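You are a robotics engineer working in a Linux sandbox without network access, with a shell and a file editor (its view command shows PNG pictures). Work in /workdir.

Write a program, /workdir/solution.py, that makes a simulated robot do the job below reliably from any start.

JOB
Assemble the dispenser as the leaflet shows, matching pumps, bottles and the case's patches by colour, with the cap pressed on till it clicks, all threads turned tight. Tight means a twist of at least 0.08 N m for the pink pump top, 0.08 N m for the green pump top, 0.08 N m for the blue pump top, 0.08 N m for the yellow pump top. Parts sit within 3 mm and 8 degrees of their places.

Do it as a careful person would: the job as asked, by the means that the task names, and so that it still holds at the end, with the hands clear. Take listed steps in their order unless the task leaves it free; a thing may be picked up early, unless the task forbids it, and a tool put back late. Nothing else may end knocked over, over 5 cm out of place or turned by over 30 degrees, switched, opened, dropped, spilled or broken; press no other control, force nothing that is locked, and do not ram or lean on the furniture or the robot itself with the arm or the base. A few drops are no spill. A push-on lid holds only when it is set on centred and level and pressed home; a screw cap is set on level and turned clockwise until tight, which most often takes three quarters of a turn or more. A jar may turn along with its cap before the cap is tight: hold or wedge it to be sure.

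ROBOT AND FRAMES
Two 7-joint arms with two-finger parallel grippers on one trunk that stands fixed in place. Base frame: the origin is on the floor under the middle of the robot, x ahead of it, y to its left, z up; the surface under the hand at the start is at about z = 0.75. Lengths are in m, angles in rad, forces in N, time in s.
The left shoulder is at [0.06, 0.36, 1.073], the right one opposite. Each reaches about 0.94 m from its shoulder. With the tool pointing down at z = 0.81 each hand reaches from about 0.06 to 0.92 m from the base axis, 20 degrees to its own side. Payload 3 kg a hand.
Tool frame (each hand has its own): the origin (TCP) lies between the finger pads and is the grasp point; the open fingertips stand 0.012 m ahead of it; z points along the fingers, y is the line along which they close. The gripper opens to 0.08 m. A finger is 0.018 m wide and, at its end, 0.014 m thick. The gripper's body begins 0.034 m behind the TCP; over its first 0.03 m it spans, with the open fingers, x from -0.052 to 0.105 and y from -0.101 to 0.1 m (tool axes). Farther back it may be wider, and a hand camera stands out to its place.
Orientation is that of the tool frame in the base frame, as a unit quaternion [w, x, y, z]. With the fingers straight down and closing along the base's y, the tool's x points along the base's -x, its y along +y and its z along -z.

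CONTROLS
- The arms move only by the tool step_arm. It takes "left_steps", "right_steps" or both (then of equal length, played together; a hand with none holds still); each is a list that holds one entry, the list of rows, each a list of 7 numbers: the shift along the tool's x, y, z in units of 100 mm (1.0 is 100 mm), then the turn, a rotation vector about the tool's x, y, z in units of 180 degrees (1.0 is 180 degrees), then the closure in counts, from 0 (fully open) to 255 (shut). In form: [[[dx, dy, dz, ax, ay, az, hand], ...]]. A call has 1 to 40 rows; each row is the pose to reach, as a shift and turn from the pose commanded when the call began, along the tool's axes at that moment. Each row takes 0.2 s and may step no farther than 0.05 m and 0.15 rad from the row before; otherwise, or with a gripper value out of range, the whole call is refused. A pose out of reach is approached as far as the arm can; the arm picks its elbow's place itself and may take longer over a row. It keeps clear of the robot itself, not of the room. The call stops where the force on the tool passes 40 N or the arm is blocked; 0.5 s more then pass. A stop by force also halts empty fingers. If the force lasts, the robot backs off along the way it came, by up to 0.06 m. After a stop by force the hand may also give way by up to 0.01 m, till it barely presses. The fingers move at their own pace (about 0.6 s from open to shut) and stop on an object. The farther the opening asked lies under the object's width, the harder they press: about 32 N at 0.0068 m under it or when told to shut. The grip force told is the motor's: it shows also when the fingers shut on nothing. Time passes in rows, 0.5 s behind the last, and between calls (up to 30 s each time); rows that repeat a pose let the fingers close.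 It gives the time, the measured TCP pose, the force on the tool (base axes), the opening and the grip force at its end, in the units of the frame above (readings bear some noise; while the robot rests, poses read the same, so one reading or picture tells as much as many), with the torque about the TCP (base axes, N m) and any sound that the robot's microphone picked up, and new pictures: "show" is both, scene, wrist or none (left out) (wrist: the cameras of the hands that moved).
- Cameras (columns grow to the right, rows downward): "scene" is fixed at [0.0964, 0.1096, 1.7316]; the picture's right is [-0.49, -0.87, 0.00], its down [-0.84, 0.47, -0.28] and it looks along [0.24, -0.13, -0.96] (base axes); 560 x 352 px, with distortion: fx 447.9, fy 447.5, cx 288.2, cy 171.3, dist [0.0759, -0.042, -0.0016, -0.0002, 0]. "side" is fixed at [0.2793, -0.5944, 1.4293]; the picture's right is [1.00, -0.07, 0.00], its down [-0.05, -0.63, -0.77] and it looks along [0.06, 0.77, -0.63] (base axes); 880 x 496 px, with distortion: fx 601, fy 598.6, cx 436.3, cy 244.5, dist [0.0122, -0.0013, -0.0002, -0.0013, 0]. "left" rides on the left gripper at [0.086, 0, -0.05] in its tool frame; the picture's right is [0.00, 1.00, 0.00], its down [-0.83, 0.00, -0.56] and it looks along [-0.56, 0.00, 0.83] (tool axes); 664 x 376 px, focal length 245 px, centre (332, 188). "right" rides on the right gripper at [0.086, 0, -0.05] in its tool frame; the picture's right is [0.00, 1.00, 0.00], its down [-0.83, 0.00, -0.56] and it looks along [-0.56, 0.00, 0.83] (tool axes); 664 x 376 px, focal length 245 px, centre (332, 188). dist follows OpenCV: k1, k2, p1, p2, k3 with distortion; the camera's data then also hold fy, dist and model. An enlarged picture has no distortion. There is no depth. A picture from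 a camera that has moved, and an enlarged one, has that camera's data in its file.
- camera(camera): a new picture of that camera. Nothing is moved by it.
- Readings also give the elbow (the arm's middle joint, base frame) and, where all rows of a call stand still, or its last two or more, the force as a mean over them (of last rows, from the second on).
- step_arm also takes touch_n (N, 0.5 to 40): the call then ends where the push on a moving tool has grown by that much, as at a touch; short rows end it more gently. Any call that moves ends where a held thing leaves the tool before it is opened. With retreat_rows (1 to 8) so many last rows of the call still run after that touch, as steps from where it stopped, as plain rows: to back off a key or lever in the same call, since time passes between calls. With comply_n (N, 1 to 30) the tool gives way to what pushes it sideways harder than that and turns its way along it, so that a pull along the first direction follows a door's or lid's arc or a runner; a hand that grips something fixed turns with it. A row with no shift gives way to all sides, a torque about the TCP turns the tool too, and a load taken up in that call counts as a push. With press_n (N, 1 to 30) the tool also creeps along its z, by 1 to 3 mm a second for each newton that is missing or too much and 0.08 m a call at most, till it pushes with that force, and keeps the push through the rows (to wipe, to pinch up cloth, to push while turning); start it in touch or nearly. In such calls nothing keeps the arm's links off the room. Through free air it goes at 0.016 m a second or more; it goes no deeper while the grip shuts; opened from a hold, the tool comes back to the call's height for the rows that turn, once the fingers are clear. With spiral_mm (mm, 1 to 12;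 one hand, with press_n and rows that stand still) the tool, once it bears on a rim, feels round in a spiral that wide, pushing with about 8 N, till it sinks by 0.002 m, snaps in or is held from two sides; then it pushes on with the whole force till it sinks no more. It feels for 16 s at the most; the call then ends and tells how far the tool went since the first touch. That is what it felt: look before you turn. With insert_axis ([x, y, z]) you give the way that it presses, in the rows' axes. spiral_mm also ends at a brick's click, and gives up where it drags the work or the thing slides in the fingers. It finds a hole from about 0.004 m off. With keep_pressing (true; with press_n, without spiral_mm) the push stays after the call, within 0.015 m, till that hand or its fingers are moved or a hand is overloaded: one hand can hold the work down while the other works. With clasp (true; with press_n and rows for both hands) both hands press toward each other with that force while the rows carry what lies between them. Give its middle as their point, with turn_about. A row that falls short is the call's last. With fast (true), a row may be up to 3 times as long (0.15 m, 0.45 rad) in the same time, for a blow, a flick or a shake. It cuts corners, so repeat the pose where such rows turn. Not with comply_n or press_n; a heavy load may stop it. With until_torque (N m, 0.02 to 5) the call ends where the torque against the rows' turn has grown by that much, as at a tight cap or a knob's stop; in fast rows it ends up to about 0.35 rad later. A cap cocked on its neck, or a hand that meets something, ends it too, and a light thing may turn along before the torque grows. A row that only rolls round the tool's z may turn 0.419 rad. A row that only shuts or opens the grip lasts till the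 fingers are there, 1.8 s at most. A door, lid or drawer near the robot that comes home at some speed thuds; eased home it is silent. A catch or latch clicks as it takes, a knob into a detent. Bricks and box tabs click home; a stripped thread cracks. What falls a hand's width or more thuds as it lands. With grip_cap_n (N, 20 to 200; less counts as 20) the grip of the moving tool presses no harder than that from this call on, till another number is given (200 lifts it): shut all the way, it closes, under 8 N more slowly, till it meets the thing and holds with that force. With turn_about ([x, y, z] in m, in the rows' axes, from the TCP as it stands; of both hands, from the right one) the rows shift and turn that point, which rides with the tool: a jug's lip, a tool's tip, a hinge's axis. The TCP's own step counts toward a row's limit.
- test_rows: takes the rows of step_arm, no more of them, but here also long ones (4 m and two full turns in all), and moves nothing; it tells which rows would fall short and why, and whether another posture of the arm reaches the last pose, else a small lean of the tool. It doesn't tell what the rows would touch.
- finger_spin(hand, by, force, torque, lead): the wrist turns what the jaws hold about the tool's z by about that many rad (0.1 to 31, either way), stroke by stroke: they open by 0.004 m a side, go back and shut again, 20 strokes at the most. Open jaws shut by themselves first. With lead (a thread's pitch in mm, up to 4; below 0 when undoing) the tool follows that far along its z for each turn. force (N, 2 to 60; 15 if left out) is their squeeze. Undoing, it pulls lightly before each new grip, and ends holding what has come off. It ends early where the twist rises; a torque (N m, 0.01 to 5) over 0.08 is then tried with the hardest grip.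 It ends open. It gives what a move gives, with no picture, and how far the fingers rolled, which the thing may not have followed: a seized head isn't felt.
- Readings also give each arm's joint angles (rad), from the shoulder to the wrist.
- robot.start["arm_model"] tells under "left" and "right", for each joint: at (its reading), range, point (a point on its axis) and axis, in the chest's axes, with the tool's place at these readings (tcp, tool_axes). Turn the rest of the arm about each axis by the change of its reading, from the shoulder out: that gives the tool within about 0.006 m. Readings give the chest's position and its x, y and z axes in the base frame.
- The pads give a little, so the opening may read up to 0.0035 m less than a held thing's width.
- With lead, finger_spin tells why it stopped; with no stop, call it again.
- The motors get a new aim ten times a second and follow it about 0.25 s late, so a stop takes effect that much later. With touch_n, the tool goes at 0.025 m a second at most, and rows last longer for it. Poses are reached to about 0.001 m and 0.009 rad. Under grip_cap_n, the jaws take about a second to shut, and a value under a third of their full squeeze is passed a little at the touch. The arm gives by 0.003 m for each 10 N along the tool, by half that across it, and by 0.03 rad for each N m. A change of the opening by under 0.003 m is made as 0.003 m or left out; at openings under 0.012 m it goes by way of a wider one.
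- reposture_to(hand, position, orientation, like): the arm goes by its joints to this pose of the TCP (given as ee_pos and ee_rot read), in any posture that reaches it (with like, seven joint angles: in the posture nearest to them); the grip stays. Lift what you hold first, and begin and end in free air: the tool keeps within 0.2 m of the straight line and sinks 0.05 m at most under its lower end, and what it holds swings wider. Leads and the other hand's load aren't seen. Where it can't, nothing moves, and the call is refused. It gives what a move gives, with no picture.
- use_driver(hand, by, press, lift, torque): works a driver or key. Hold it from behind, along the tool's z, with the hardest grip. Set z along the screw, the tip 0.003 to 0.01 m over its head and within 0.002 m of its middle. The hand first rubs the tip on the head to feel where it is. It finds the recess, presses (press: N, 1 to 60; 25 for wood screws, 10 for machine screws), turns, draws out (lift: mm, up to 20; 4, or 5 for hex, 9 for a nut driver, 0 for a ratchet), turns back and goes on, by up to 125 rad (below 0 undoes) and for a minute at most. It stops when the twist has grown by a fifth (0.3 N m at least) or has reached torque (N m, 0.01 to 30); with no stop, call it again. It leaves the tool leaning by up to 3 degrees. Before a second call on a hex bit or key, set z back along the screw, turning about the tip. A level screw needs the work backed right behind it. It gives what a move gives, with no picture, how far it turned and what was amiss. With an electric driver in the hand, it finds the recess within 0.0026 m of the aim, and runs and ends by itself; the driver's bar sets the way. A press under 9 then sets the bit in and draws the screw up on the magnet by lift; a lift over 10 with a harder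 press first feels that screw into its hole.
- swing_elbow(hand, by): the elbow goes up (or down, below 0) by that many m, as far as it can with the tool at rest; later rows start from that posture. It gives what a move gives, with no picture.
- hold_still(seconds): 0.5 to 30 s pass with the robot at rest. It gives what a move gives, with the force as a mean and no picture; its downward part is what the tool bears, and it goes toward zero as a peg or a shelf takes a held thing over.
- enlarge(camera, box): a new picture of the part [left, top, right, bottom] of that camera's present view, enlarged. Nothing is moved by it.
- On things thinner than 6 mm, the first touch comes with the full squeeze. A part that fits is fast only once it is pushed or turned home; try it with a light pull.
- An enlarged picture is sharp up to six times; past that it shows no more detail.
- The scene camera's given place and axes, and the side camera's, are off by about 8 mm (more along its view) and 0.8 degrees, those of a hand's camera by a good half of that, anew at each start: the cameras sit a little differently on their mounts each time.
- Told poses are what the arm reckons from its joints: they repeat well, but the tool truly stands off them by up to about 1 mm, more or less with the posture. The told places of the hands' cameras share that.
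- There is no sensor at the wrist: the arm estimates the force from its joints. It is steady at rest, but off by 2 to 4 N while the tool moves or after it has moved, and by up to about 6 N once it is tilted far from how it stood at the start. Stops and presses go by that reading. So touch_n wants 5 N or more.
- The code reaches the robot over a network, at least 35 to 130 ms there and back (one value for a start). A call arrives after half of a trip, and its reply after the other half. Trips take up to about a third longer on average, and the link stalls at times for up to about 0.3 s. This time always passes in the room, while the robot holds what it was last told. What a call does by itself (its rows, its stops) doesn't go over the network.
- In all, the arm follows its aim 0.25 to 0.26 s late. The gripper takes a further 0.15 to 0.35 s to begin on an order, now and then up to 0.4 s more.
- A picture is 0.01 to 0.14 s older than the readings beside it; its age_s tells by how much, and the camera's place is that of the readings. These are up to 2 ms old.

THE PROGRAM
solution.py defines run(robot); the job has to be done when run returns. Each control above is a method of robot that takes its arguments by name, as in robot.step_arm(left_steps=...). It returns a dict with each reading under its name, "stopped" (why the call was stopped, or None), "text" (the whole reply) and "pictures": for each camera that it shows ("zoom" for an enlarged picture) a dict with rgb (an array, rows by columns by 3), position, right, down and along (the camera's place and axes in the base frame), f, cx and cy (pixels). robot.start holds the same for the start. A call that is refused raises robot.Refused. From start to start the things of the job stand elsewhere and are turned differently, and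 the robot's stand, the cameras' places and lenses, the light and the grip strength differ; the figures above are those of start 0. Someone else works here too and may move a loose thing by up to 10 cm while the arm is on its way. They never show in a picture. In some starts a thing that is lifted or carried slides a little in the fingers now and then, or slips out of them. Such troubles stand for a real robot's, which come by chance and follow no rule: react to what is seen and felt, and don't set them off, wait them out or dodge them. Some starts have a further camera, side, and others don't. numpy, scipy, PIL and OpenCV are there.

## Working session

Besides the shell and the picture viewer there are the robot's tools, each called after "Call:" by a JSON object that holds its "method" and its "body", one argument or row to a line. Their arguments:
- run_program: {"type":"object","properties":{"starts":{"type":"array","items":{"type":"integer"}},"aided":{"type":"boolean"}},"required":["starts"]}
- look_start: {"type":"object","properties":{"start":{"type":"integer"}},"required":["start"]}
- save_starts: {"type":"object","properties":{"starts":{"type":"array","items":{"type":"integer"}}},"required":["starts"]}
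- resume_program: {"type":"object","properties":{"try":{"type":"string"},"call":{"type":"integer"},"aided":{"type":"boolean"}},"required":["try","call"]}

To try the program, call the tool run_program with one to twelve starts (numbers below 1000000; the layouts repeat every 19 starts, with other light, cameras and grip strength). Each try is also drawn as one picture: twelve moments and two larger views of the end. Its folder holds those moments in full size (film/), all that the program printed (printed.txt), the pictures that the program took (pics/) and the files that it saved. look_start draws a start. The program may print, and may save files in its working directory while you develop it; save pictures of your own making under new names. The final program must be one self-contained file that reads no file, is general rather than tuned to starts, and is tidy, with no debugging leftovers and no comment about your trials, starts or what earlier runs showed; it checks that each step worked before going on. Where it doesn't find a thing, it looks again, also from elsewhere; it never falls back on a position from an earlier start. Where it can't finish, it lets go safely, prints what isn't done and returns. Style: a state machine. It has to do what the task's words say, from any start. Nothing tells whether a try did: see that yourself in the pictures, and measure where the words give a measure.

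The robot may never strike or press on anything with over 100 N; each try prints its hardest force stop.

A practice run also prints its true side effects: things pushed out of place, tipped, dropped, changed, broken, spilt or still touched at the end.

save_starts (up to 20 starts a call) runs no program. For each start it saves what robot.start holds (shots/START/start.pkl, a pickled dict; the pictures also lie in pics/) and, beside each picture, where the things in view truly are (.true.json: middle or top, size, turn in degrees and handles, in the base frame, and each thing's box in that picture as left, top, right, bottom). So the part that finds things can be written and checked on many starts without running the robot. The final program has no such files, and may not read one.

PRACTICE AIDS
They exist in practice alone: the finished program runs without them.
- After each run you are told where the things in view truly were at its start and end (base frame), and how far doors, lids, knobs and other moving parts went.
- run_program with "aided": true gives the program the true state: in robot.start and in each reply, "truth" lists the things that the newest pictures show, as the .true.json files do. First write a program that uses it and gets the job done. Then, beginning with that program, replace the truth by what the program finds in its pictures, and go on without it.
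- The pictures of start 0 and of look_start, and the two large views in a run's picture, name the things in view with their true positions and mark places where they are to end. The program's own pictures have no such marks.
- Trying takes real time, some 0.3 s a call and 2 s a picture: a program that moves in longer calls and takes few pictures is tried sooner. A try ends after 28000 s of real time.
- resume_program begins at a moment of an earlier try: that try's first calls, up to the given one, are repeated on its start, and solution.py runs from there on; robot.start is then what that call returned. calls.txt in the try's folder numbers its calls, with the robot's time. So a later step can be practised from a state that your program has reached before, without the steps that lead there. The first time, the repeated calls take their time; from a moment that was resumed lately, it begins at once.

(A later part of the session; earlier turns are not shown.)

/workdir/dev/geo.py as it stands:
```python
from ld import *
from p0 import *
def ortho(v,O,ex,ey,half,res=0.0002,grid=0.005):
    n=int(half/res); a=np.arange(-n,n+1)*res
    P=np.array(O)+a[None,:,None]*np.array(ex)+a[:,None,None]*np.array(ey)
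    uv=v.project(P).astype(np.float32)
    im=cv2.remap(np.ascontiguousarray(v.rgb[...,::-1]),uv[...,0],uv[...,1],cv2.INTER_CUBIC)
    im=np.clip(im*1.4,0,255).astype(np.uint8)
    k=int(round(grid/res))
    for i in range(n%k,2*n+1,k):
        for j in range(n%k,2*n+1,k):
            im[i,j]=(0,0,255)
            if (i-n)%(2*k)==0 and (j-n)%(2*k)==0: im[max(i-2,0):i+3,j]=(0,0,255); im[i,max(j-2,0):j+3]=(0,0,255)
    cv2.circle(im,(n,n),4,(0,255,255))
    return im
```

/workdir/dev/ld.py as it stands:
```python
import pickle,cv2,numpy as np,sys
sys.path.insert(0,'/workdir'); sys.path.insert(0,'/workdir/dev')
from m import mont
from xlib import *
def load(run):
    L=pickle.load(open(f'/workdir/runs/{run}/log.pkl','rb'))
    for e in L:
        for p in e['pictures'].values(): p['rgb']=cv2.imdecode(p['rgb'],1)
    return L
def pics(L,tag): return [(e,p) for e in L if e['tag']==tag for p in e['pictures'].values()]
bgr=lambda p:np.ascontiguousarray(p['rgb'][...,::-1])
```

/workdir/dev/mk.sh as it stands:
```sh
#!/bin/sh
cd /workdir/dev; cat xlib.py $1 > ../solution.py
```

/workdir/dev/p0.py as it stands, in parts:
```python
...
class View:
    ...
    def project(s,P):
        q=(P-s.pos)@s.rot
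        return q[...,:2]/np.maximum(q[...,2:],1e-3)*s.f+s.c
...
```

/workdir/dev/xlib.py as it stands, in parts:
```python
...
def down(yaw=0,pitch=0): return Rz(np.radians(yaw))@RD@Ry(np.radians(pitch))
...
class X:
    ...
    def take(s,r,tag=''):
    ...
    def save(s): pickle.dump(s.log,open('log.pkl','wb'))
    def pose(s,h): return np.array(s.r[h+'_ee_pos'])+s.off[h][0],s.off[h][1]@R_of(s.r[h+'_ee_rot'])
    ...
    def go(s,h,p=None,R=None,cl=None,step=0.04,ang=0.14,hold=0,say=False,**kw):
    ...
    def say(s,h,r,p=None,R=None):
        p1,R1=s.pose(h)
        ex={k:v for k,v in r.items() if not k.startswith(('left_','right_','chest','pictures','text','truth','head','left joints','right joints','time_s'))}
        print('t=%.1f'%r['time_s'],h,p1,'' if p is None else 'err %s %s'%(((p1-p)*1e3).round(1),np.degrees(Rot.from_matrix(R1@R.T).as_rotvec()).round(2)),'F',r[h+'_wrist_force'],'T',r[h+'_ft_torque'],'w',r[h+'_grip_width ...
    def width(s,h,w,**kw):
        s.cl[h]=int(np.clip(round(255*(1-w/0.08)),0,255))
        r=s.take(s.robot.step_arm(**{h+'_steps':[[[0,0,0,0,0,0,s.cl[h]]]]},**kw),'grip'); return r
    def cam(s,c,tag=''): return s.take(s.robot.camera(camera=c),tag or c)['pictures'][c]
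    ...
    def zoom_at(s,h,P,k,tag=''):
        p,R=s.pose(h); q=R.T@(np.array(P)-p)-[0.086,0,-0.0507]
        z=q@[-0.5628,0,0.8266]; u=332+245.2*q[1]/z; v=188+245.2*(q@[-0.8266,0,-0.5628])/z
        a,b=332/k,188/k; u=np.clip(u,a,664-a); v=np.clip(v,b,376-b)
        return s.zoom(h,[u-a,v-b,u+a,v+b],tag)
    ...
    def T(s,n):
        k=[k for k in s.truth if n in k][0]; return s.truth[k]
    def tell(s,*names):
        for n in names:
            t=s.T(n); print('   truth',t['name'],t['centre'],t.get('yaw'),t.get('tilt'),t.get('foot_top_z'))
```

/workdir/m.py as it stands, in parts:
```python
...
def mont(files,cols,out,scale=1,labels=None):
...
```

View /workdir/runs/010_start0/film.png

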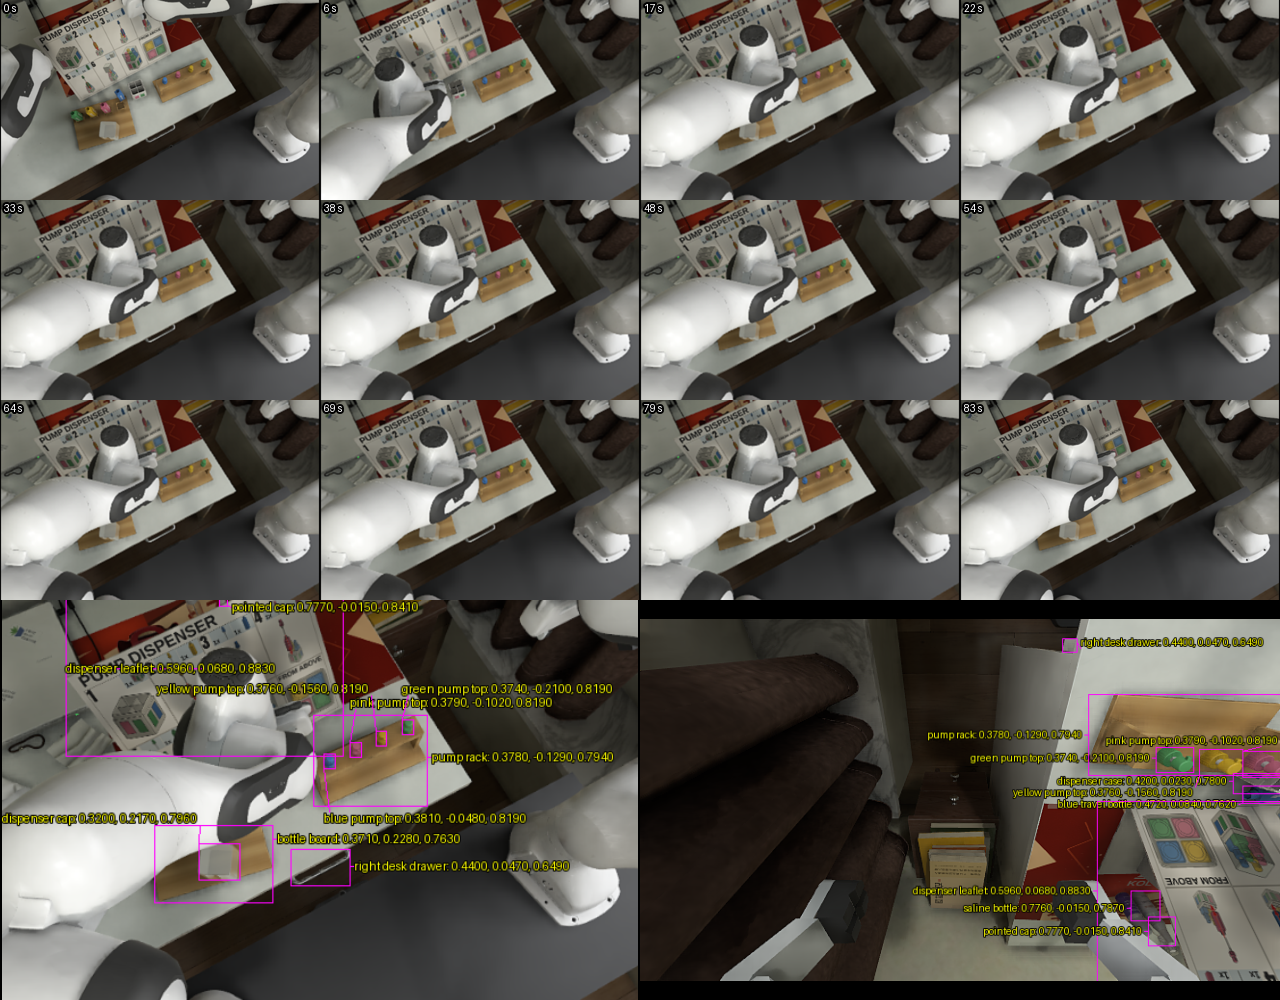

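```bash
cd /workdir; cat > dev/e7.py <<'E'
def run(robot):
    x=X(robot); h='left'
    x.go('right',[0.35,-0.45,1.05],down(0))
    x.go(h,[0.36,0.15,1.05],down(0)); x.cam(h)
    pb=np.array([0.406,0.194,0]); Z=np.array([0,0,1.])
    x.go(h,pb+Z*0.9,down(-11),cl=130); x.go(h,pb+Z*0.854,down(-11),step=0.02,hold=1); x.cam(h); x.go(h,pb+Z*0.854,down(-11),say=True)
    x.say(h,x.width(h,0)); x.go(h,pb+Z*0.97,down(-11),step=0.02,say=True)
    a=np.radians(-6); ex=np.array([np.cos(a),np.sin(a),0]); ey=np.array([-np.sin(a),np.cos(a),0])
    C=np.array([0.423,0.054,0])+0.0128*(ex+ey); top=0.81+0.092
    x.go(h,C+Z*0.97,down(-6)); x.go(h,C+Z*(top+0.003),down(-6),hold=1); x.cam(h); x.go(h,C+Z*(top+0.003),down(-6),say=True)
    for dx,dy in [(0,0),(0,-1),(-1,0),(0,1),(1,0),(0,-1.8),(-1.8,0),(0,1.8),(1.8,0),(0,-2.6),(-2.6,0),(0,2.6),(2.6,0)]:
        P=C+(dx*ex+dy*ey)/1000
        x.go(h,P+Z*(top+0.003),down(-6),hold=1); x.zoom_at(h,C+Z*0.815,4,'above'); p0=x.pose(h)[0]
        r=x.take(robot.step_arm(left_steps=[[[0,0,0.03*k,0,0,0,255] for k in range(1,7)]],touch_n=6))
        x.zoom_at(h,C+Z*0.815,4,'in'); c=x.T('case'); b=x.T('pink travel')
        print('OFF',dx,dy,'depth %.1f'%((top-x.pose(h)[0][2])*1e3),((p0-C)*1e3).round(1)[:2],((x.pose(h)[0]-C)*1e3).round(1)[:2],r['left_wrist_force'],bool(r['stopped']),c['centre'],c['yaw'],c['tilt'],b['centre'],b['tilt'])
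        x.go(h,P+Z*(top+0.003),down(-6),step=0.01)
    x.save()
E
sh dev/mk.sh e7.py
```

```text
(no output)
```

Call:
{"method": "run_program", "body": {
  "starts": [0],
  "aided": true
}}

```text
start 0: the program ran to its end; ended at 67 s after 78 calls; force stops 0; side effects: dp pink is still touched; picture: runs/011_start0/film.png
truly, at the start (base frame, m): dispenser case middle [0.423, 0.054, 0.78], turned -96.0 degrees; pink travel bottle middle [0.406, 0.194, 0.806], turned -101.0 degrees; green travel bottle middle [0.426, 0.3, 0.806], turned -101.0 degrees; blue travel bottle middle [0.427, 0.125, 0.806], turned 100.0 degrees; yellow travel bottle middle [0.416, 0.247, 0.806], turned -101.0 degrees; pink pump top middle [0.379, -0.102, 0.819], turned -93.0 degrees; green pump top middle [0.374, -0.21, 0.819], turned -93.0 degrees; blue pump top middle [0.381, -0.048, 0.819], turned -93.0 degrees; yellow pump top middle [0.376, -0.156, 0.819], turned -93.0 degrees; dispenser cap middle [0.32, 0.217, 0.796], turned -120.0 degrees; hand soap pump middle [0.776, -0.136, 0.937], slid to -0.0 (shut 0.0, open 0.013); dispenser leaflet middle [0.596, 0.068, 0.883], turned -88.0 degrees; hand soap bottle collar middle [0.784, -0.143, 0.836], turned -132.0 degrees; pump rack middle [0.378, -0.129, 0.794], turned -93.0 degrees; crumpled tissue middle [0.672, 0.369, 0.757], its own corners [[0.605, 0.382, 0.76], [0.658, 0.305, 0.758], [0.738, 0.349, 0.756], [0.703, 0.436, 0.755]], 74% lying open; pointed cap middle [0.777, -0.015, 0.841], turned -90.0 degrees
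truly, at the end (base frame, m): dispenser case middle [0.423, 0.054, 0.78], turned -96.0 degrees; pink travel bottle middle [0.437, 0.065, 0.858], turned -97.0 degrees; green travel bottle middle [0.426, 0.3, 0.806], turned -101.0 degrees; blue travel bottle middle [0.427, 0.125, 0.806], turned 100.0 degrees; yellow travel bottle middle [0.416, 0.247, 0.806], turned -101.0 degrees; pink pump top middle [0.379, -0.102, 0.819], turned -93.0 degrees; green pump top middle [0.374, -0.21, 0.819], turned -93.0 degrees; blue pump top middle [0.381, -0.048, 0.819], turned -93.0 degrees; yellow pump top middle [0.376, -0.156, 0.819], turned -93.0 degrees; dispenser cap middle [0.32, 0.217, 0.796], turned -120.0 degrees; dispenser leaflet middle [0.596, 0.068, 0.883], turned -88.0 degrees; bottle board middle [0.371, 0.228, 0.763], turned -101.0 degrees; pump rack middle [0.378, -0.129, 0.794], turned -93.0 degrees; right desk drawer middle [0.44, 0.047, 0.649], slid to 0.0 (shut 0.0, open 0.35); pointed cap middle [0.777, -0.015, 0.841], turned -90.0 degrees; saline bottle middle [0.776, -0.015, 0.787], turned -90.0 degrees
truly, parts that move: hand soap pump slides from 0 (shut) to 13 (open) mm: -0 at the start, -0 to -0 on the way, -0 at the end; right desk drawer slides from 0 (shut) to 350 (open) mm: 0 at the start, 0 to 0 on the way, 0 at the end
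t=8.9 left [0.4066 0.194  0.854 ] err [0.6 0.  0. ] [ 0.26 -0.13  0.55] F [-1.0, -0.4, -1.0] T [0.08, -0.06, 0.03] w 0.0396 0.1 {'stopped': None}
t=10.1 left [0.4067 0.194  0.8539]  F [-1.0, -0.5, -1.2] T [0.09, -0.06, 0.03] w 0.0142 32.1 {'stopped': None}
t=11.9 left [0.4049 0.194  0.9702] err [-1.1  0.   0.2] [ 0.26 -0.13  0.09] F [0.3, 0.6, -2.7] T [0.07, 0.12, 0.0] w 0.0142 31.8 {'stopped': None}
t=15.7 left [0.438  0.0652 0.9059] err [ 0.9 -0.2  0.9] [0.34 0.06 0.15] F [0.1, 0.8, -0.9] T [0.18, 0.09, 0.05] w 0.0142 32.3 {'stopped': None}
OFF 0 0 depth 15.4 [-0.5  0. ] [-0.5  0.2] [0.4, 0.1, 1.5] False [0.422, 0.054, 0.78] -96.0 0 [0.435, 0.065, 0.839] 0
OFF 0 -1 depth 15.6 [-0.4 -1.4] [-0.4 -1. ] [0.1, 0.5, 1.3] False [0.422, 0.053, 0.78] -97.0 0 [0.436, 0.064, 0.839] 0
OFF -1 0 depth 14.8 [-1.2  0.5] [-0.9  0.4] [0.4, 0.3, 1.1] False [0.421, 0.054, 0.78] -96.0 0 [0.435, 0.066, 0.84] 0
OFF 0 1 depth 14.6 [0.1 1. ] [0.3 1. ] [0.9, -0.7, 1.4] False [0.422, 0.054, 0.78] -97.0 0 [0.436, 0.066, 0.84] 0
OFF 1 0 depth 14.7 [ 0.3 -0. ] [0.6 0.1] [0.2, -0.3, 0.5] False [0.422, 0.054, 0.78] -97.0 0 [0.437, 0.065, 0.84] 0
OFF 0 -1.8 depth 15.2 [ 0.9 -1.9] [ 0.6 -1.9] [0.3, -0.6, 0.9] False [0.422, 0.053, 0.78] -97.0 0 [0.437, 0.063, 0.839] 0
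OFF -1.8 0 depth 15.2 [-1.7  0. ] [-1.3  0.4] [0.3, -0.6, 0.7] False [0.421, 0.053, 0.78] -96.0 0 [0.435, 0.065, 0.84] 0
OFF 0 1.8 depth 0.4 [0.3 2.5] [0.7 2.2] [0.9, -1.0, 1.2] True [0.421, 0.053, 0.78] -96.0 0 [0.436, 0.067, 0.854] 0
OFF 1.8 0 depth 14.5 [ 1.5 -0.8] [ 1.3 -0.3] [1.1, -0.4, 0.7] False [0.423, 0.054, 0.78] -96.0 0 [0.437, 0.065, 0.84] 1
OFF 0 -2.6 depth 4.1 [ 0.4 -3. ] [ 0.7 -2.9] [1.1, -0.8, 0.9] True [0.423, 0.054, 0.78] -96.0 0 [0.437, 0.062, 0.85] 0
OFF -2.6 0 depth 4.4 [-2.4  0.2] [-1.7  0.3] [-0.1, -0.6, 0.7] True [0.423, 0.054, 0.78] -96.0 0 [0.434, 0.065, 0.85] 1
OFF 0 2.6 depth 0.4 [0.4 2.9] [0.5 2.8] [0.4, 0.5, 0.9] True [0.423, 0.054, 0.78] -96.0 0 [0.436, 0.068, 0.854] 1
OFF 2.6 0 depth 14.7 [ 2.4 -0.2] [2.4 0. ] [1.6, 0.3, -0.1] False [0.423, 0.054, 0.78] -96.0 0 [0.438, 0.065, 0.84] 1
```

```bash
cd /workdir
cat > dev/e8.py <<'E'
def run(robot):
    x=X(robot); h='left'
    x.go('right',[0.35,-0.45,1.05],down(0))
    x.go(h,[0.34,0.2,1.05],down(0)); x.cam(h)
    pb=np.array([0.3195,0.2175,0]); Z=np.array([0,0,1.])
    x.go(h,pb+Z*0.9,down(-30),cl=0); x.go(h,pb+Z*0.85,down(-30),step=0.02,hold=1); x.cam(h,'cappre'); x.go(h,pb+Z*0.816,down(-30),step=0.01,say=True); x.cam(h,'cappre')
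    x.say(h,x.width(h,0)); x.go(h,pb+Z*0.95,down(-30),step=0.02,say=True); x.cam(h,'capheld'); x.tell('dispenser cap')
    a=np.radians(-6); ex=np.array([np.cos(a),np.sin(a),0]); ey=np.array([-np.sin(a),np.cos(a),0])
    C=np.array([0.423,0.054,0]); top=0.81+0.054
    x.go(h,C+Z*0.95,down(-6)); x.go(h,C+Z*(top+0.003),down(-6),hold=1); x.cam(h,'capheld'); x.go(h,C+Z*(top+0.003),down(-6),say=True)
    for dx,dy in [(0,0),(0,-1),(-1,0),(0,1),(1,0),(0,-2),(-2,0),(0,2),(2,0),(0,0)]:
        P=C+(dx*ex+dy*ey)/1000
        x.go(h,P+Z*(top+0.003),down(-6),hold=1); x.zoom_at(h,C+Z*0.815,2,'above'); p0=x.pose(h)[0]
        r=x.take(robot.step_arm(left_steps=[[[0,0,0.03*k,0,0,0,255] for k in range(1,7)]],touch_n=5))
        x.zoom_at(h,C+Z*0.815,2,'in'); c=x.T('case'); b=x.T('dispenser cap')
        print('OFF',dx,dy,'depth %.1f'%((top-x.pose(h)[0][2])*1e3),((p0-C)*1e3).round(1)[:2],r['left_wrist_force'],bool(r['stopped']),c['centre'],c['yaw'],b['centre'],b['tilt'],[ (k,v) for k,v in r.items() if 'sound' in k])
        if (dx,dy)!=(0,0) or len(x.log)<40: x.go(h,P+Z*(top+0.003),down(-6),step=0.01)
    for f in (10,15,20,28):
        r=x.take(robot.step_arm(left_steps=[[[0,0,0,0,0,0,255]]*6],press_n=f)); x.say(h,r); x.zoom_at(h,C+Z*0.815,2,'press'); x.tell('dispenser cap')
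    x.width(h,0.08); x.go(h,C+Z*1.0,down(-6)); x.cam(h,'end')
    x.save()
E
sh dev/mk.sh e8.py
```

```text
(no output)
```

Call:
{"method": "run_program", "body": {
  "starts": [0],
  "aided": true
}}

```text
start 0: the program ran to its end; ended at 69 s after 75 calls; force stops 0; side effects: none; picture: runs/012_start0/film.png
truly, at the start (base frame, m): dispenser case middle [0.423, 0.054, 0.78], turned -96.0 degrees; pink travel bottle middle [0.406, 0.194, 0.806], turned -101.0 degrees; green travel bottle middle [0.426, 0.3, 0.806], turned -101.0 degrees; blue travel bottle middle [0.427, 0.125, 0.806], turned 100.0 degrees; yellow travel bottle middle [0.416, 0.247, 0.806], turned -101.0 degrees; pink pump top middle [0.379, -0.102, 0.819], turned -93.0 degrees; green pump top middle [0.374, -0.21, 0.819], turned -93.0 degrees; blue pump top middle [0.381, -0.048, 0.819], turned -93.0 degrees; yellow pump top middle [0.376, -0.156, 0.819], turned -93.0 degrees; dispenser cap middle [0.32, 0.217, 0.796], turned -120.0 degrees; hand soap pump middle [0.776, -0.136, 0.937], slid to -0.0 (shut 0.0, open 0.013); dispenser leaflet middle [0.596, 0.068, 0.883], turned -88.0 degrees; hand soap bottle collar middle [0.784, -0.143, 0.836], turned -132.0 degrees; pump rack middle [0.378, -0.129, 0.794], turned -93.0 degrees; crumpled tissue middle [0.672, 0.369, 0.757], its own corners [[0.605, 0.382, 0.76], [0.658, 0.305, 0.758], [0.738, 0.349, 0.756], [0.703, 0.436, 0.755]], 74% lying open; pointed cap middle [0.777, -0.015, 0.841], turned -90.0 degrees
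truly, at the end (base frame, m): dispenser case middle [0.426, 0.052, 0.78], turned -96.0 degrees; pink travel bottle middle [0.406, 0.194, 0.806], turned -101.0 degrees; green travel bottle middle [0.426, 0.3, 0.806], turned -101.0 degrees; blue travel bottle middle [0.427, 0.125, 0.806], turned 100.0 degrees; yellow travel bottle middle [0.416, 0.247, 0.806], turned -101.0 degrees; pink pump top middle [0.379, -0.102, 0.819], turned -93.0 degrees; green pump top middle [0.374, -0.21, 0.819], turned -93.0 degrees; blue pump top middle [0.381, -0.048, 0.819], turned -93.0 degrees; yellow pump top middle [0.376, -0.156, 0.819], turned -93.0 degrees; dispenser cap middle [0.426, 0.052, 0.835], turned -96.0 degrees; dispenser leaflet middle [0.596, 0.068, 0.883], turned -88.0 degrees; pump rack middle [0.378, -0.129, 0.794], turned -93.0 degrees; bottle board middle [0.371, 0.228, 0.763], turned -101.0 degrees; right desk drawer middle [0.44, 0.047, 0.649], slid to 0.0 (shut 0.0, open 0.35); pointed cap middle [0.777, -0.015, 0.841], turned -90.0 degrees; hand soap pump middle [0.776, -0.136, 0.937], slid to -0.0 (shut 0.0, open 0.013)
truly, parts that move: hand soap pump slides from 0 (shut) to 13 (open) mm: -0 at the start, -0 to -0 on the way, -0 at the end; right desk drawer slides from 0 (shut) to 350 (open) mm: 0 at the start, 0 to 0 on the way, 0 at the end
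t=10.2 left [0.3197 0.2179 0.8167] err [0.2 0.4 0.7] [0.31 0.05 0.02] F [1.3, 0.5, 0.1] T [0.11, 0.13, -0.08] w 0.0799 0.1 {'stopped': None}
t=12.3 left [0.3203 0.2179 0.8158]  F [1.2, 0.0, 0.2] T [0.16, 0.12, -0.05] w 0.0578 32.4 {'stopped': None}
t=14.3 left [0.3198 0.2168 0.9498] err [ 0.3 -0.7 -0.2] [-0.02 -0.11 -0.24] F [-0.1, -0.1, -1.1] T [0.07, 0.04, -0.03] w 0.0578 31.8 {'stopped': None}
   truth dispenser cap [0.319, 0.216, 0.931] -120.0 0 [0.896, 0.965]
t=20.0 left [0.4238 0.054  0.8672] err [ 0.8 -0.   0.2] [-0.28  0.2   0.13] F [0.4, 0.7, -0.4] T [-0.08, -0.07, -0.06] w 0.0578 32.3 {'stopped': None}
OFF 0 0 depth 8.7 [ 0.1 -0. ] [0.4, 0.6, 1.5] True [0.424, 0.053, 0.78] -96.0 [0.424, 0.053, 0.836] 0 []
OFF 0 -1 depth -0.2 [ 0.3 -0.6] [0.3, 0.4, 0.7] True [0.423, 0.053, 0.78] -96.0 [0.425, 0.052, 0.845] 0 []
OFF -1 0 depth 8.7 [-0.4  0.2] [1.0, -0.6, 0.6] True [0.424, 0.053, 0.78] -96.0 [0.424, 0.053, 0.836] 0 []
OFF 0 1 depth 8.5 [-0.2  0.8] [0.7, -0.5, 1.0] True [0.424, 0.054, 0.78] -96.0 [0.424, 0.054, 0.836] 0 []
OFF 1 0 depth 8.7 [ 0.4 -0.1] [0.3, -0.4, 0.7] True [0.424, 0.052, 0.78] -96.0 [0.424, 0.053, 0.836] 0 []
OFF 0 -2 depth -0.1 [ 0.3 -2.9] [0.7, -0.6, 1.5] True [0.424, 0.053, 0.78] -96.0 [0.423, 0.05, 0.845] 0 []
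OFF -2 0 depth -0.0 [-2.3 -0.4] [-0.4, -0.7, 0.9] True [0.425, 0.053, 0.78] -96.0 [0.421, 0.053, 0.845] 0 []
OFF 0 2 depth -0.2 [-0.3  2.4] [0.2, 0.9, 1.0] True [0.425, 0.053, 0.78] -96.0 [0.423, 0.055, 0.845] 0 []
OFF 2 0 depth 8.6 [2.5 0. ] [1.3, -0.2, 1.1] True [0.426, 0.053, 0.78] -96.0 [0.426, 0.053, 0.836] 0 []
OFF 0 0 depth 8.5 [ 1.  -0.4] [0.6, -0.1, 2.0] True [0.425, 0.053, 0.78] -96.0 [0.425, 0.053, 0.836] 0 []
t=59.1 left [0.4248 0.0536 0.855 ]  F [-0.5, 0.8, 10.8] T [-0.01, -0.01, 0.2] w 0.0578 31.9 {'stopped': None}
   truth dispenser cap [0.425, 0.053, 0.835] -96.0 0 [0.801, 0.87]
t=61.1 left [0.4246 0.0536 0.8542]  F [-0.4, 1.0, 13.8] T [0.11, 0.2, 0.15] w 0.0578 31.4 {'stopped': None, 'heard': 'snap'}
   truth dispenser cap [0.425, 0.053, 0.835] -96.0 0 [0.8, 0.869]
t=63.1 left [0.4248 0.0532 0.8541]  F [-1.3, 2.1, 19.7] T [0.14, 0.25, 0.16] w 0.0578 31.7 {'stopped': None}
   truth dispenser cap [0.425, 0.052, 0.835] -96.0 0 [0.8, 0.869]
t=65.0 left [0.4256 0.0522 0.8539]  F [-3.2, 4.1, 28.8] T [0.15, 0.22, 0.07] w 0.0578 32.4 {'stopped': None}
   truth dispenser cap [0.426, 0.052, 0.835] -96.0 0 [0.8, 0.869]
```

```bash
cd /workdir
cat > t1.py <<'E'
from dev.ld import *
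L=load('012_start0')
ims=[];lab=[]
for t,k in [('cappre',[0,1]),('capheld',[0,1]),('above',[0,5]),('press',[3]),('end',[0])]:
    for i in k:
        e,p=pics(L,t)[i]; ims.append(bgr(p)); lab.append(t+' %d'%p['f'])
L=load('011_start0'); ims.append(bgr(pics(L,'above')[0][1])); lab.append('bottle')
mont(ims,3,'v1.png',1,lab)
E
python t1.py
```

```text
(no output)
```

View /workdir/v1.png

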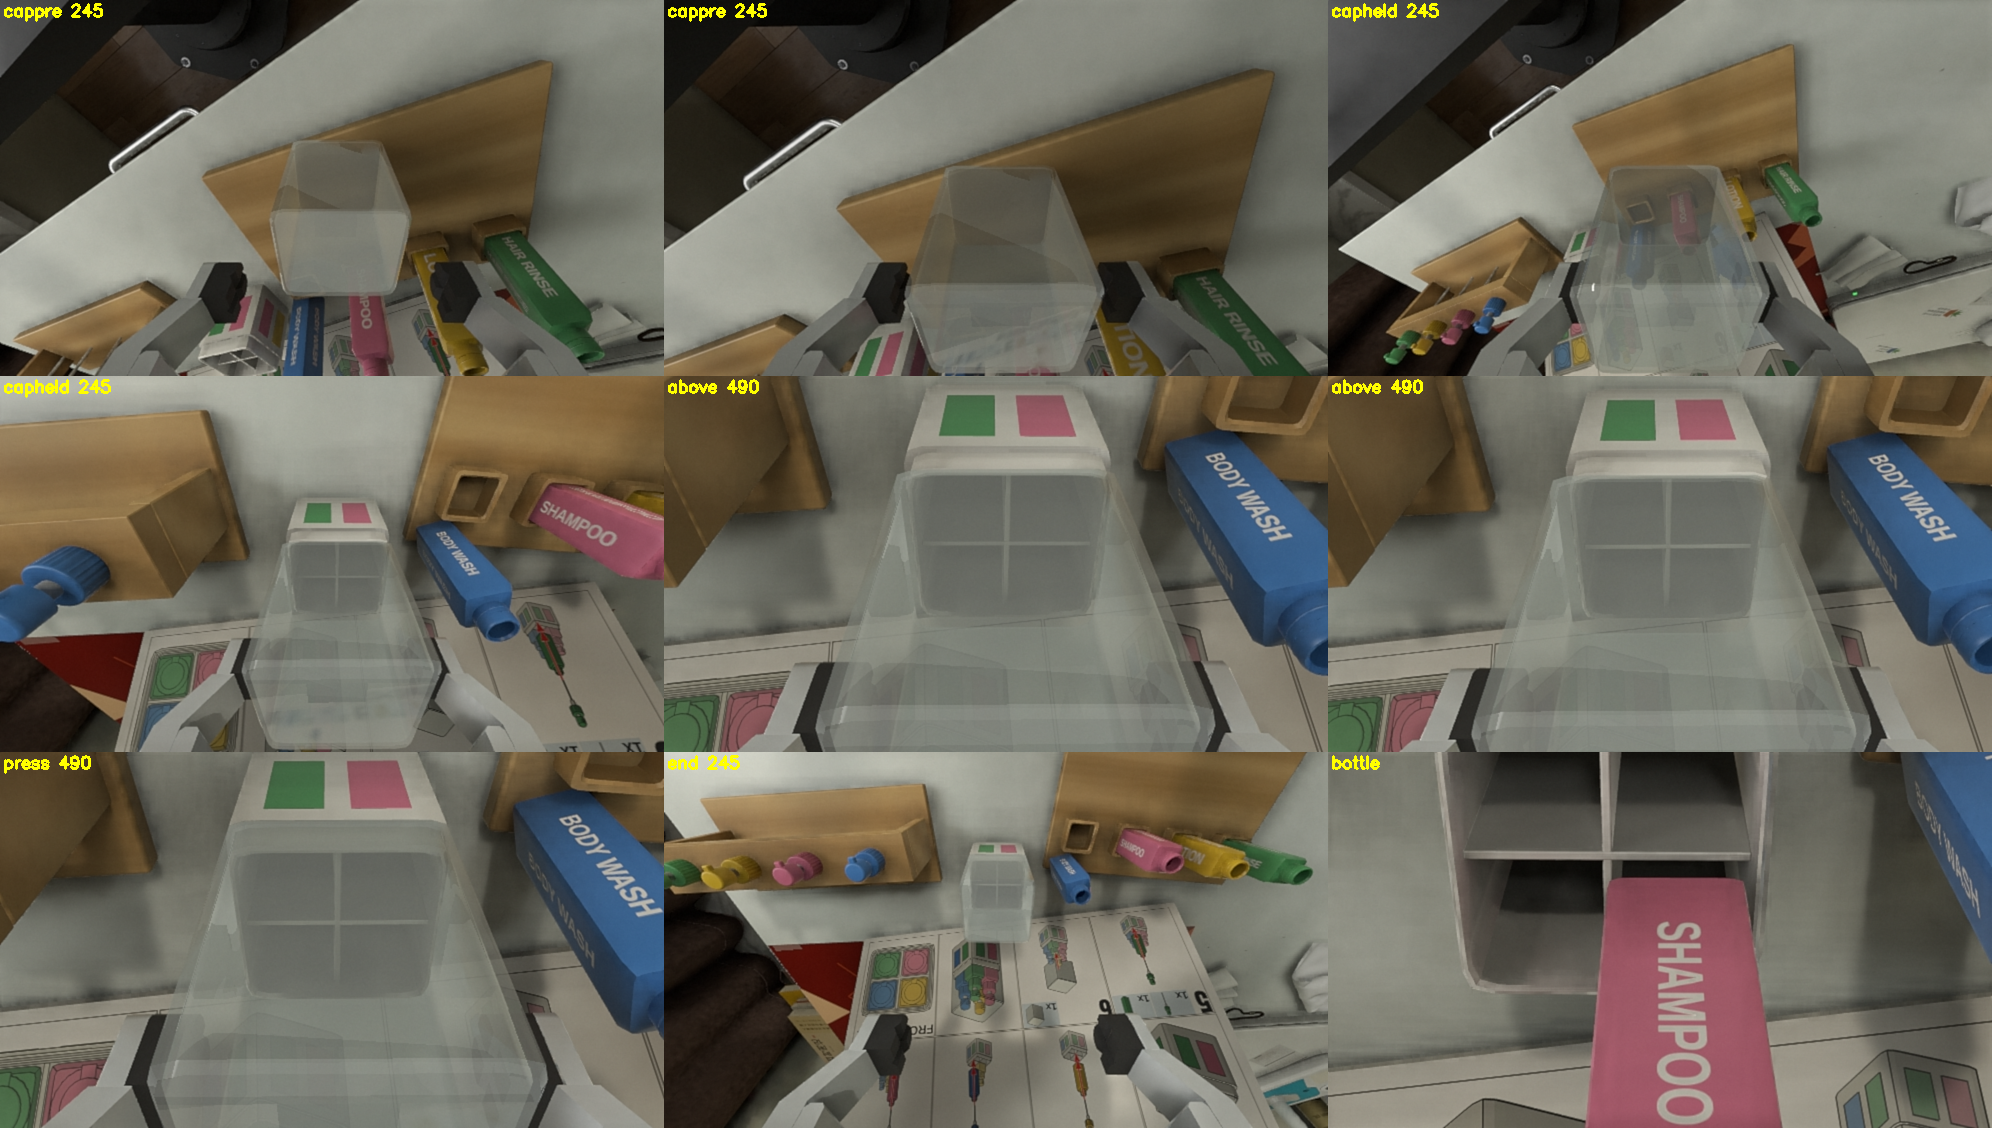

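```bash
cd /workdir; cat > dev/truth.py <<'E'
import json,glob,numpy as np
def truth(s):
    T={}
    for f in glob.glob(f'/workdir/shots/{s}/**/*.true.json',recursive=True):
        j=json.load(open(f)); j=j if isinstance(j,list) else j.get('things',j)
        for t in j: T[t['name']]=t
    return T
E
cat > t1.py <<'E'
import sys; sys.path.insert(0,'dev')
from truth import *; import cv2; from m import mont
ims=[]
col={'pink':(180,105,255),'green':(0,170,0),'blue':(255,100,0),'yellow':(0,220,255),'case':(0,0,0),'cap':(150,150,150),'board':(40,90,140),'rack':(40,90,140),'leaflet':(0,0,200)}
for s in range(19):
    T=truth(s); im=np.full((330,480,3),255,np.uint8); cy=T['dispenser case']['centre']
    px=lambda p:(int(220-(p[1]-cy[1])*500),int(190-(p[0]-cy[0])*500))
    for n,t in T.items():
        if 'centre' not in t: continue
        c=[v for k,v in col.items() if k in n]; c=c[0] if c and 'pointed' not in n else (200,200,120)
        if 'corners' in t: P=[px(p) for p in t['corners']]
        elif 'size' in t and 'drawer' not in n:
            a=np.radians(t['yaw']); e=np.array([np.cos(a),np.sin(a)]); f=np.array([-e[1],e[0]])
            P=[px(np.array(t['centre'][:2])+i*e*t['size'][0]/2+j*f*t['size'][1]/2) for i,j in((1,1),(1,-1),(-1,-1),(-1,1))]
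        else: continue
        cv2.polylines(im,[np.array(P)],True,c,1,cv2.LINE_AA)
        if 'travel' in n and t['centre'][2]<0.79: print(s,n,t['centre'],t['size'],t['yaw'],t['tilt'])
    cv2.putText(im,'%.2f %.2f'%tuple(cy[:2]),(60,16),0,0.5,(0,0,0)); ims.append(im)
mont(ims,4,'v1.png')
E
python t1.py
```

```text
1 green travel bottle [0.472, 0.368, 0.762] [0.023, 0.023, 0.089] 2.0 90
2 green travel bottle [0.511, 0.255, 0.762] [0.023, 0.023, 0.089] 176.0 90
3 green travel bottle [0.426, 0.285, 0.762] [0.023, 0.023, 0.089] 135.0 90
4 green travel bottle [0.436, 0.221, 0.762] [0.023, 0.023, 0.089] -150.0 90
5 green travel bottle [0.445, 0.43, 0.762] [0.023, 0.023, 0.089] -106.0 90
6 green travel bottle [0.668, 0.356, 0.762] [0.023, 0.023, 0.089] 149.0 90
8 green travel bottle [0.471, 0.387, 0.762] [0.023, 0.023, 0.089] 10.0 90
10 green travel bottle [0.457, 0.271, 0.762] [0.023, 0.023, 0.089] 126.0 90
11 green travel bottle [0.469, 0.147, 0.762] [0.023, 0.023, 0.089] -4.0 90
12 green travel bottle [0.602, 0.41, 0.762] [0.023, 0.023, 0.089] -27.0 90
18 blue travel bottle [0.479, 0.125, 0.762] [0.023, 0.023, 0.089] -15.0 90
```

View /workdir/v1.png

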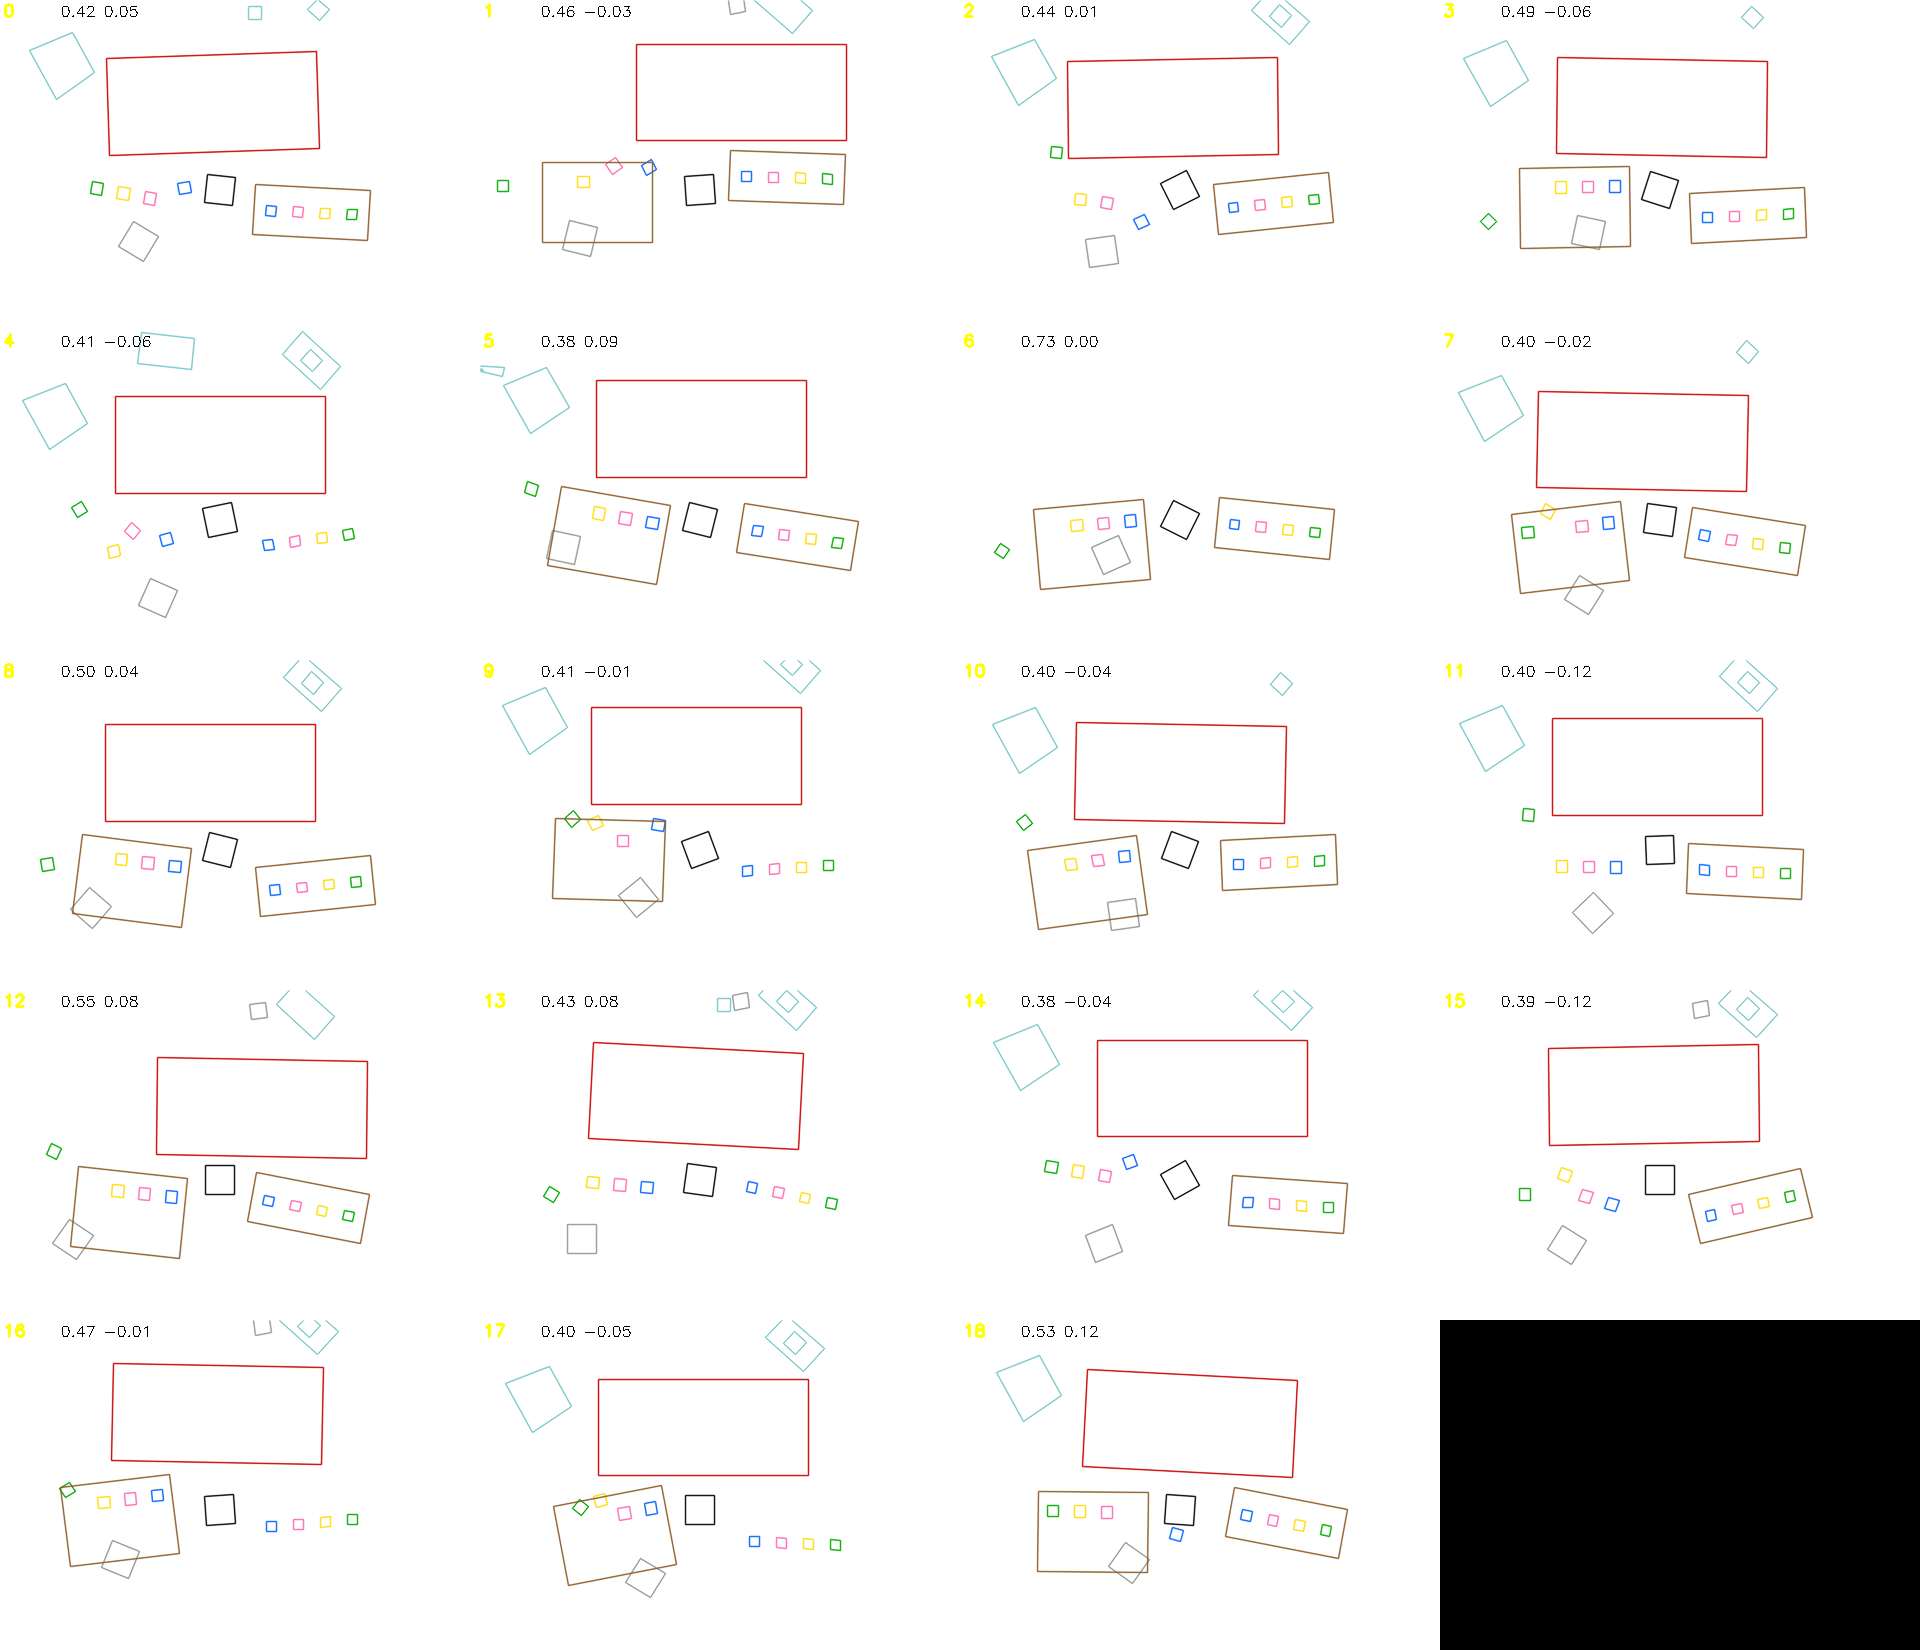

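```bash
cd /workdir; df -h . | tail -1; du -sh runs
cat > t1.py <<'E'
import sys; sys.path.insert(0,'dev')
from geo import *
from truth import truth
cal=pickle.load(open('cal009.pkl','rb')); print(type(cal),list(cal.items())[0])
plot=np.full((900,900,3),255,np.uint8)
col={'pink':(180,105,255),'green':(0,170,0),'blue':(255,100,0),'yellow':(0,220,255),'wood':(40,90,140)}
res={k:[] for k in col}
for s in cal:
    L=load(f'009_start{s}'); T=truth(s); m=cal[s]; m=m[0] if isinstance(m,tuple) else m
    ov=pics(L,'over')[0][1]['rgb'].astype(float)
    lg=np.log(cv2.GaussianBlur(ov,(0,0),1)+4); lum=lg.mean(2); ch=lg-lum[...,None]
    sel=(lum>np.percentile(lum,55))&(np.abs(ch).max(2)<0.2); wb=np.median(ch[sel],0); print(s,wb,np.exp(np.median(lum[sel])))
    for e,p in pics(L,'calz'):
        v=View(p,m); lg=np.log(cv2.GaussianBlur(p['rgb'].astype(float),(0,0),0.7)+4)-wb
        for n,t in T.items():
            k=[k for k in col if k in n]
            if k and 'travel' in n: P=np.array(t['centre'])+np.random.uniform(-1,1,(60,3))*([.006,.006,.03] if t['tilt']<45 else [.007,.007,.007])
            elif k: P=np.array(t['centre'])+[0,0,.035]+np.random.uniform(-1,1,(30,3))*[.004,.004,.014]
            elif 'rack' in n or 'board' in n: k=['wood']; P=np.array(t['centre'])*[1,1,0]+[0,0,.76]+np.random.uniform(-1,1,(60,3))*[.04,.09,0]
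            else: continue
            uv=v.project(P).round().astype(int); uv=uv[(uv>=0).all(1)&(uv<[664,376]).all(1)]
            c=lg[uv[:,1],uv[:,0]]; pq=np.c_[(c[:,0]-c[:,1])/2**.5,(c[:,0]+c[:,1]-2*c[:,2])/6**.5]
            res[k[0]].append(pq)
for k in col:
    for a in np.concatenate(res[k]): cv2.circle(plot,(int(450+a[0]*300),int(650-a[1]*300)),1,col[k],-1)
for r in (.25,.5,1,1.5): cv2.circle(plot,(450,650),int(r*300),(0,0,0))
for a in range(0,360,30): cv2.line(plot,(450,650),(int(450+600*np.cos(np.radians(a))),int(650-600*np.sin(np.radians(a)))),(150,150,150))
cv2.imwrite('v1.png',plot)
E
python t1.py
```

```text
/dev/vda        252G  1.9G   80G   3% /
389M	runs
<class 'dict'> (1, array([-0.0013, -0.0021, -0.0019,  0.0023, -0.0043, -0.0089]))
1 [-0.0078  0.0201 -0.0136] 112.58646736409001
2 [ 0.0071  0.0195 -0.0294] 117.16827967942649
4 [-0.0345  0.0252  0.0086] 125.99159633946343
5 [-0.004   0.0096 -0.008 ] 156.36023257905856
6 [ 0.0041  0.0088 -0.017 ] 111.74072976076377
7 [ 0.0319  0.0291 -0.0606] 144.5111916970784
8 [ 0.0401  0.0202 -0.0629] 153.85697097575684
9 [ 0.01    0.0372 -0.049 ] 107.54935363248408
12 [-0.0066  0.0022  0.0025] 119.24906319968984
14 [-0.0128  0.0177 -0.0063] 138.38476593851226
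17 [ 0.0006  0.0066 -0.0097] 114.48423210614837
18 [-0.0119  0.0146 -0.0043] 134.8778106069006
```

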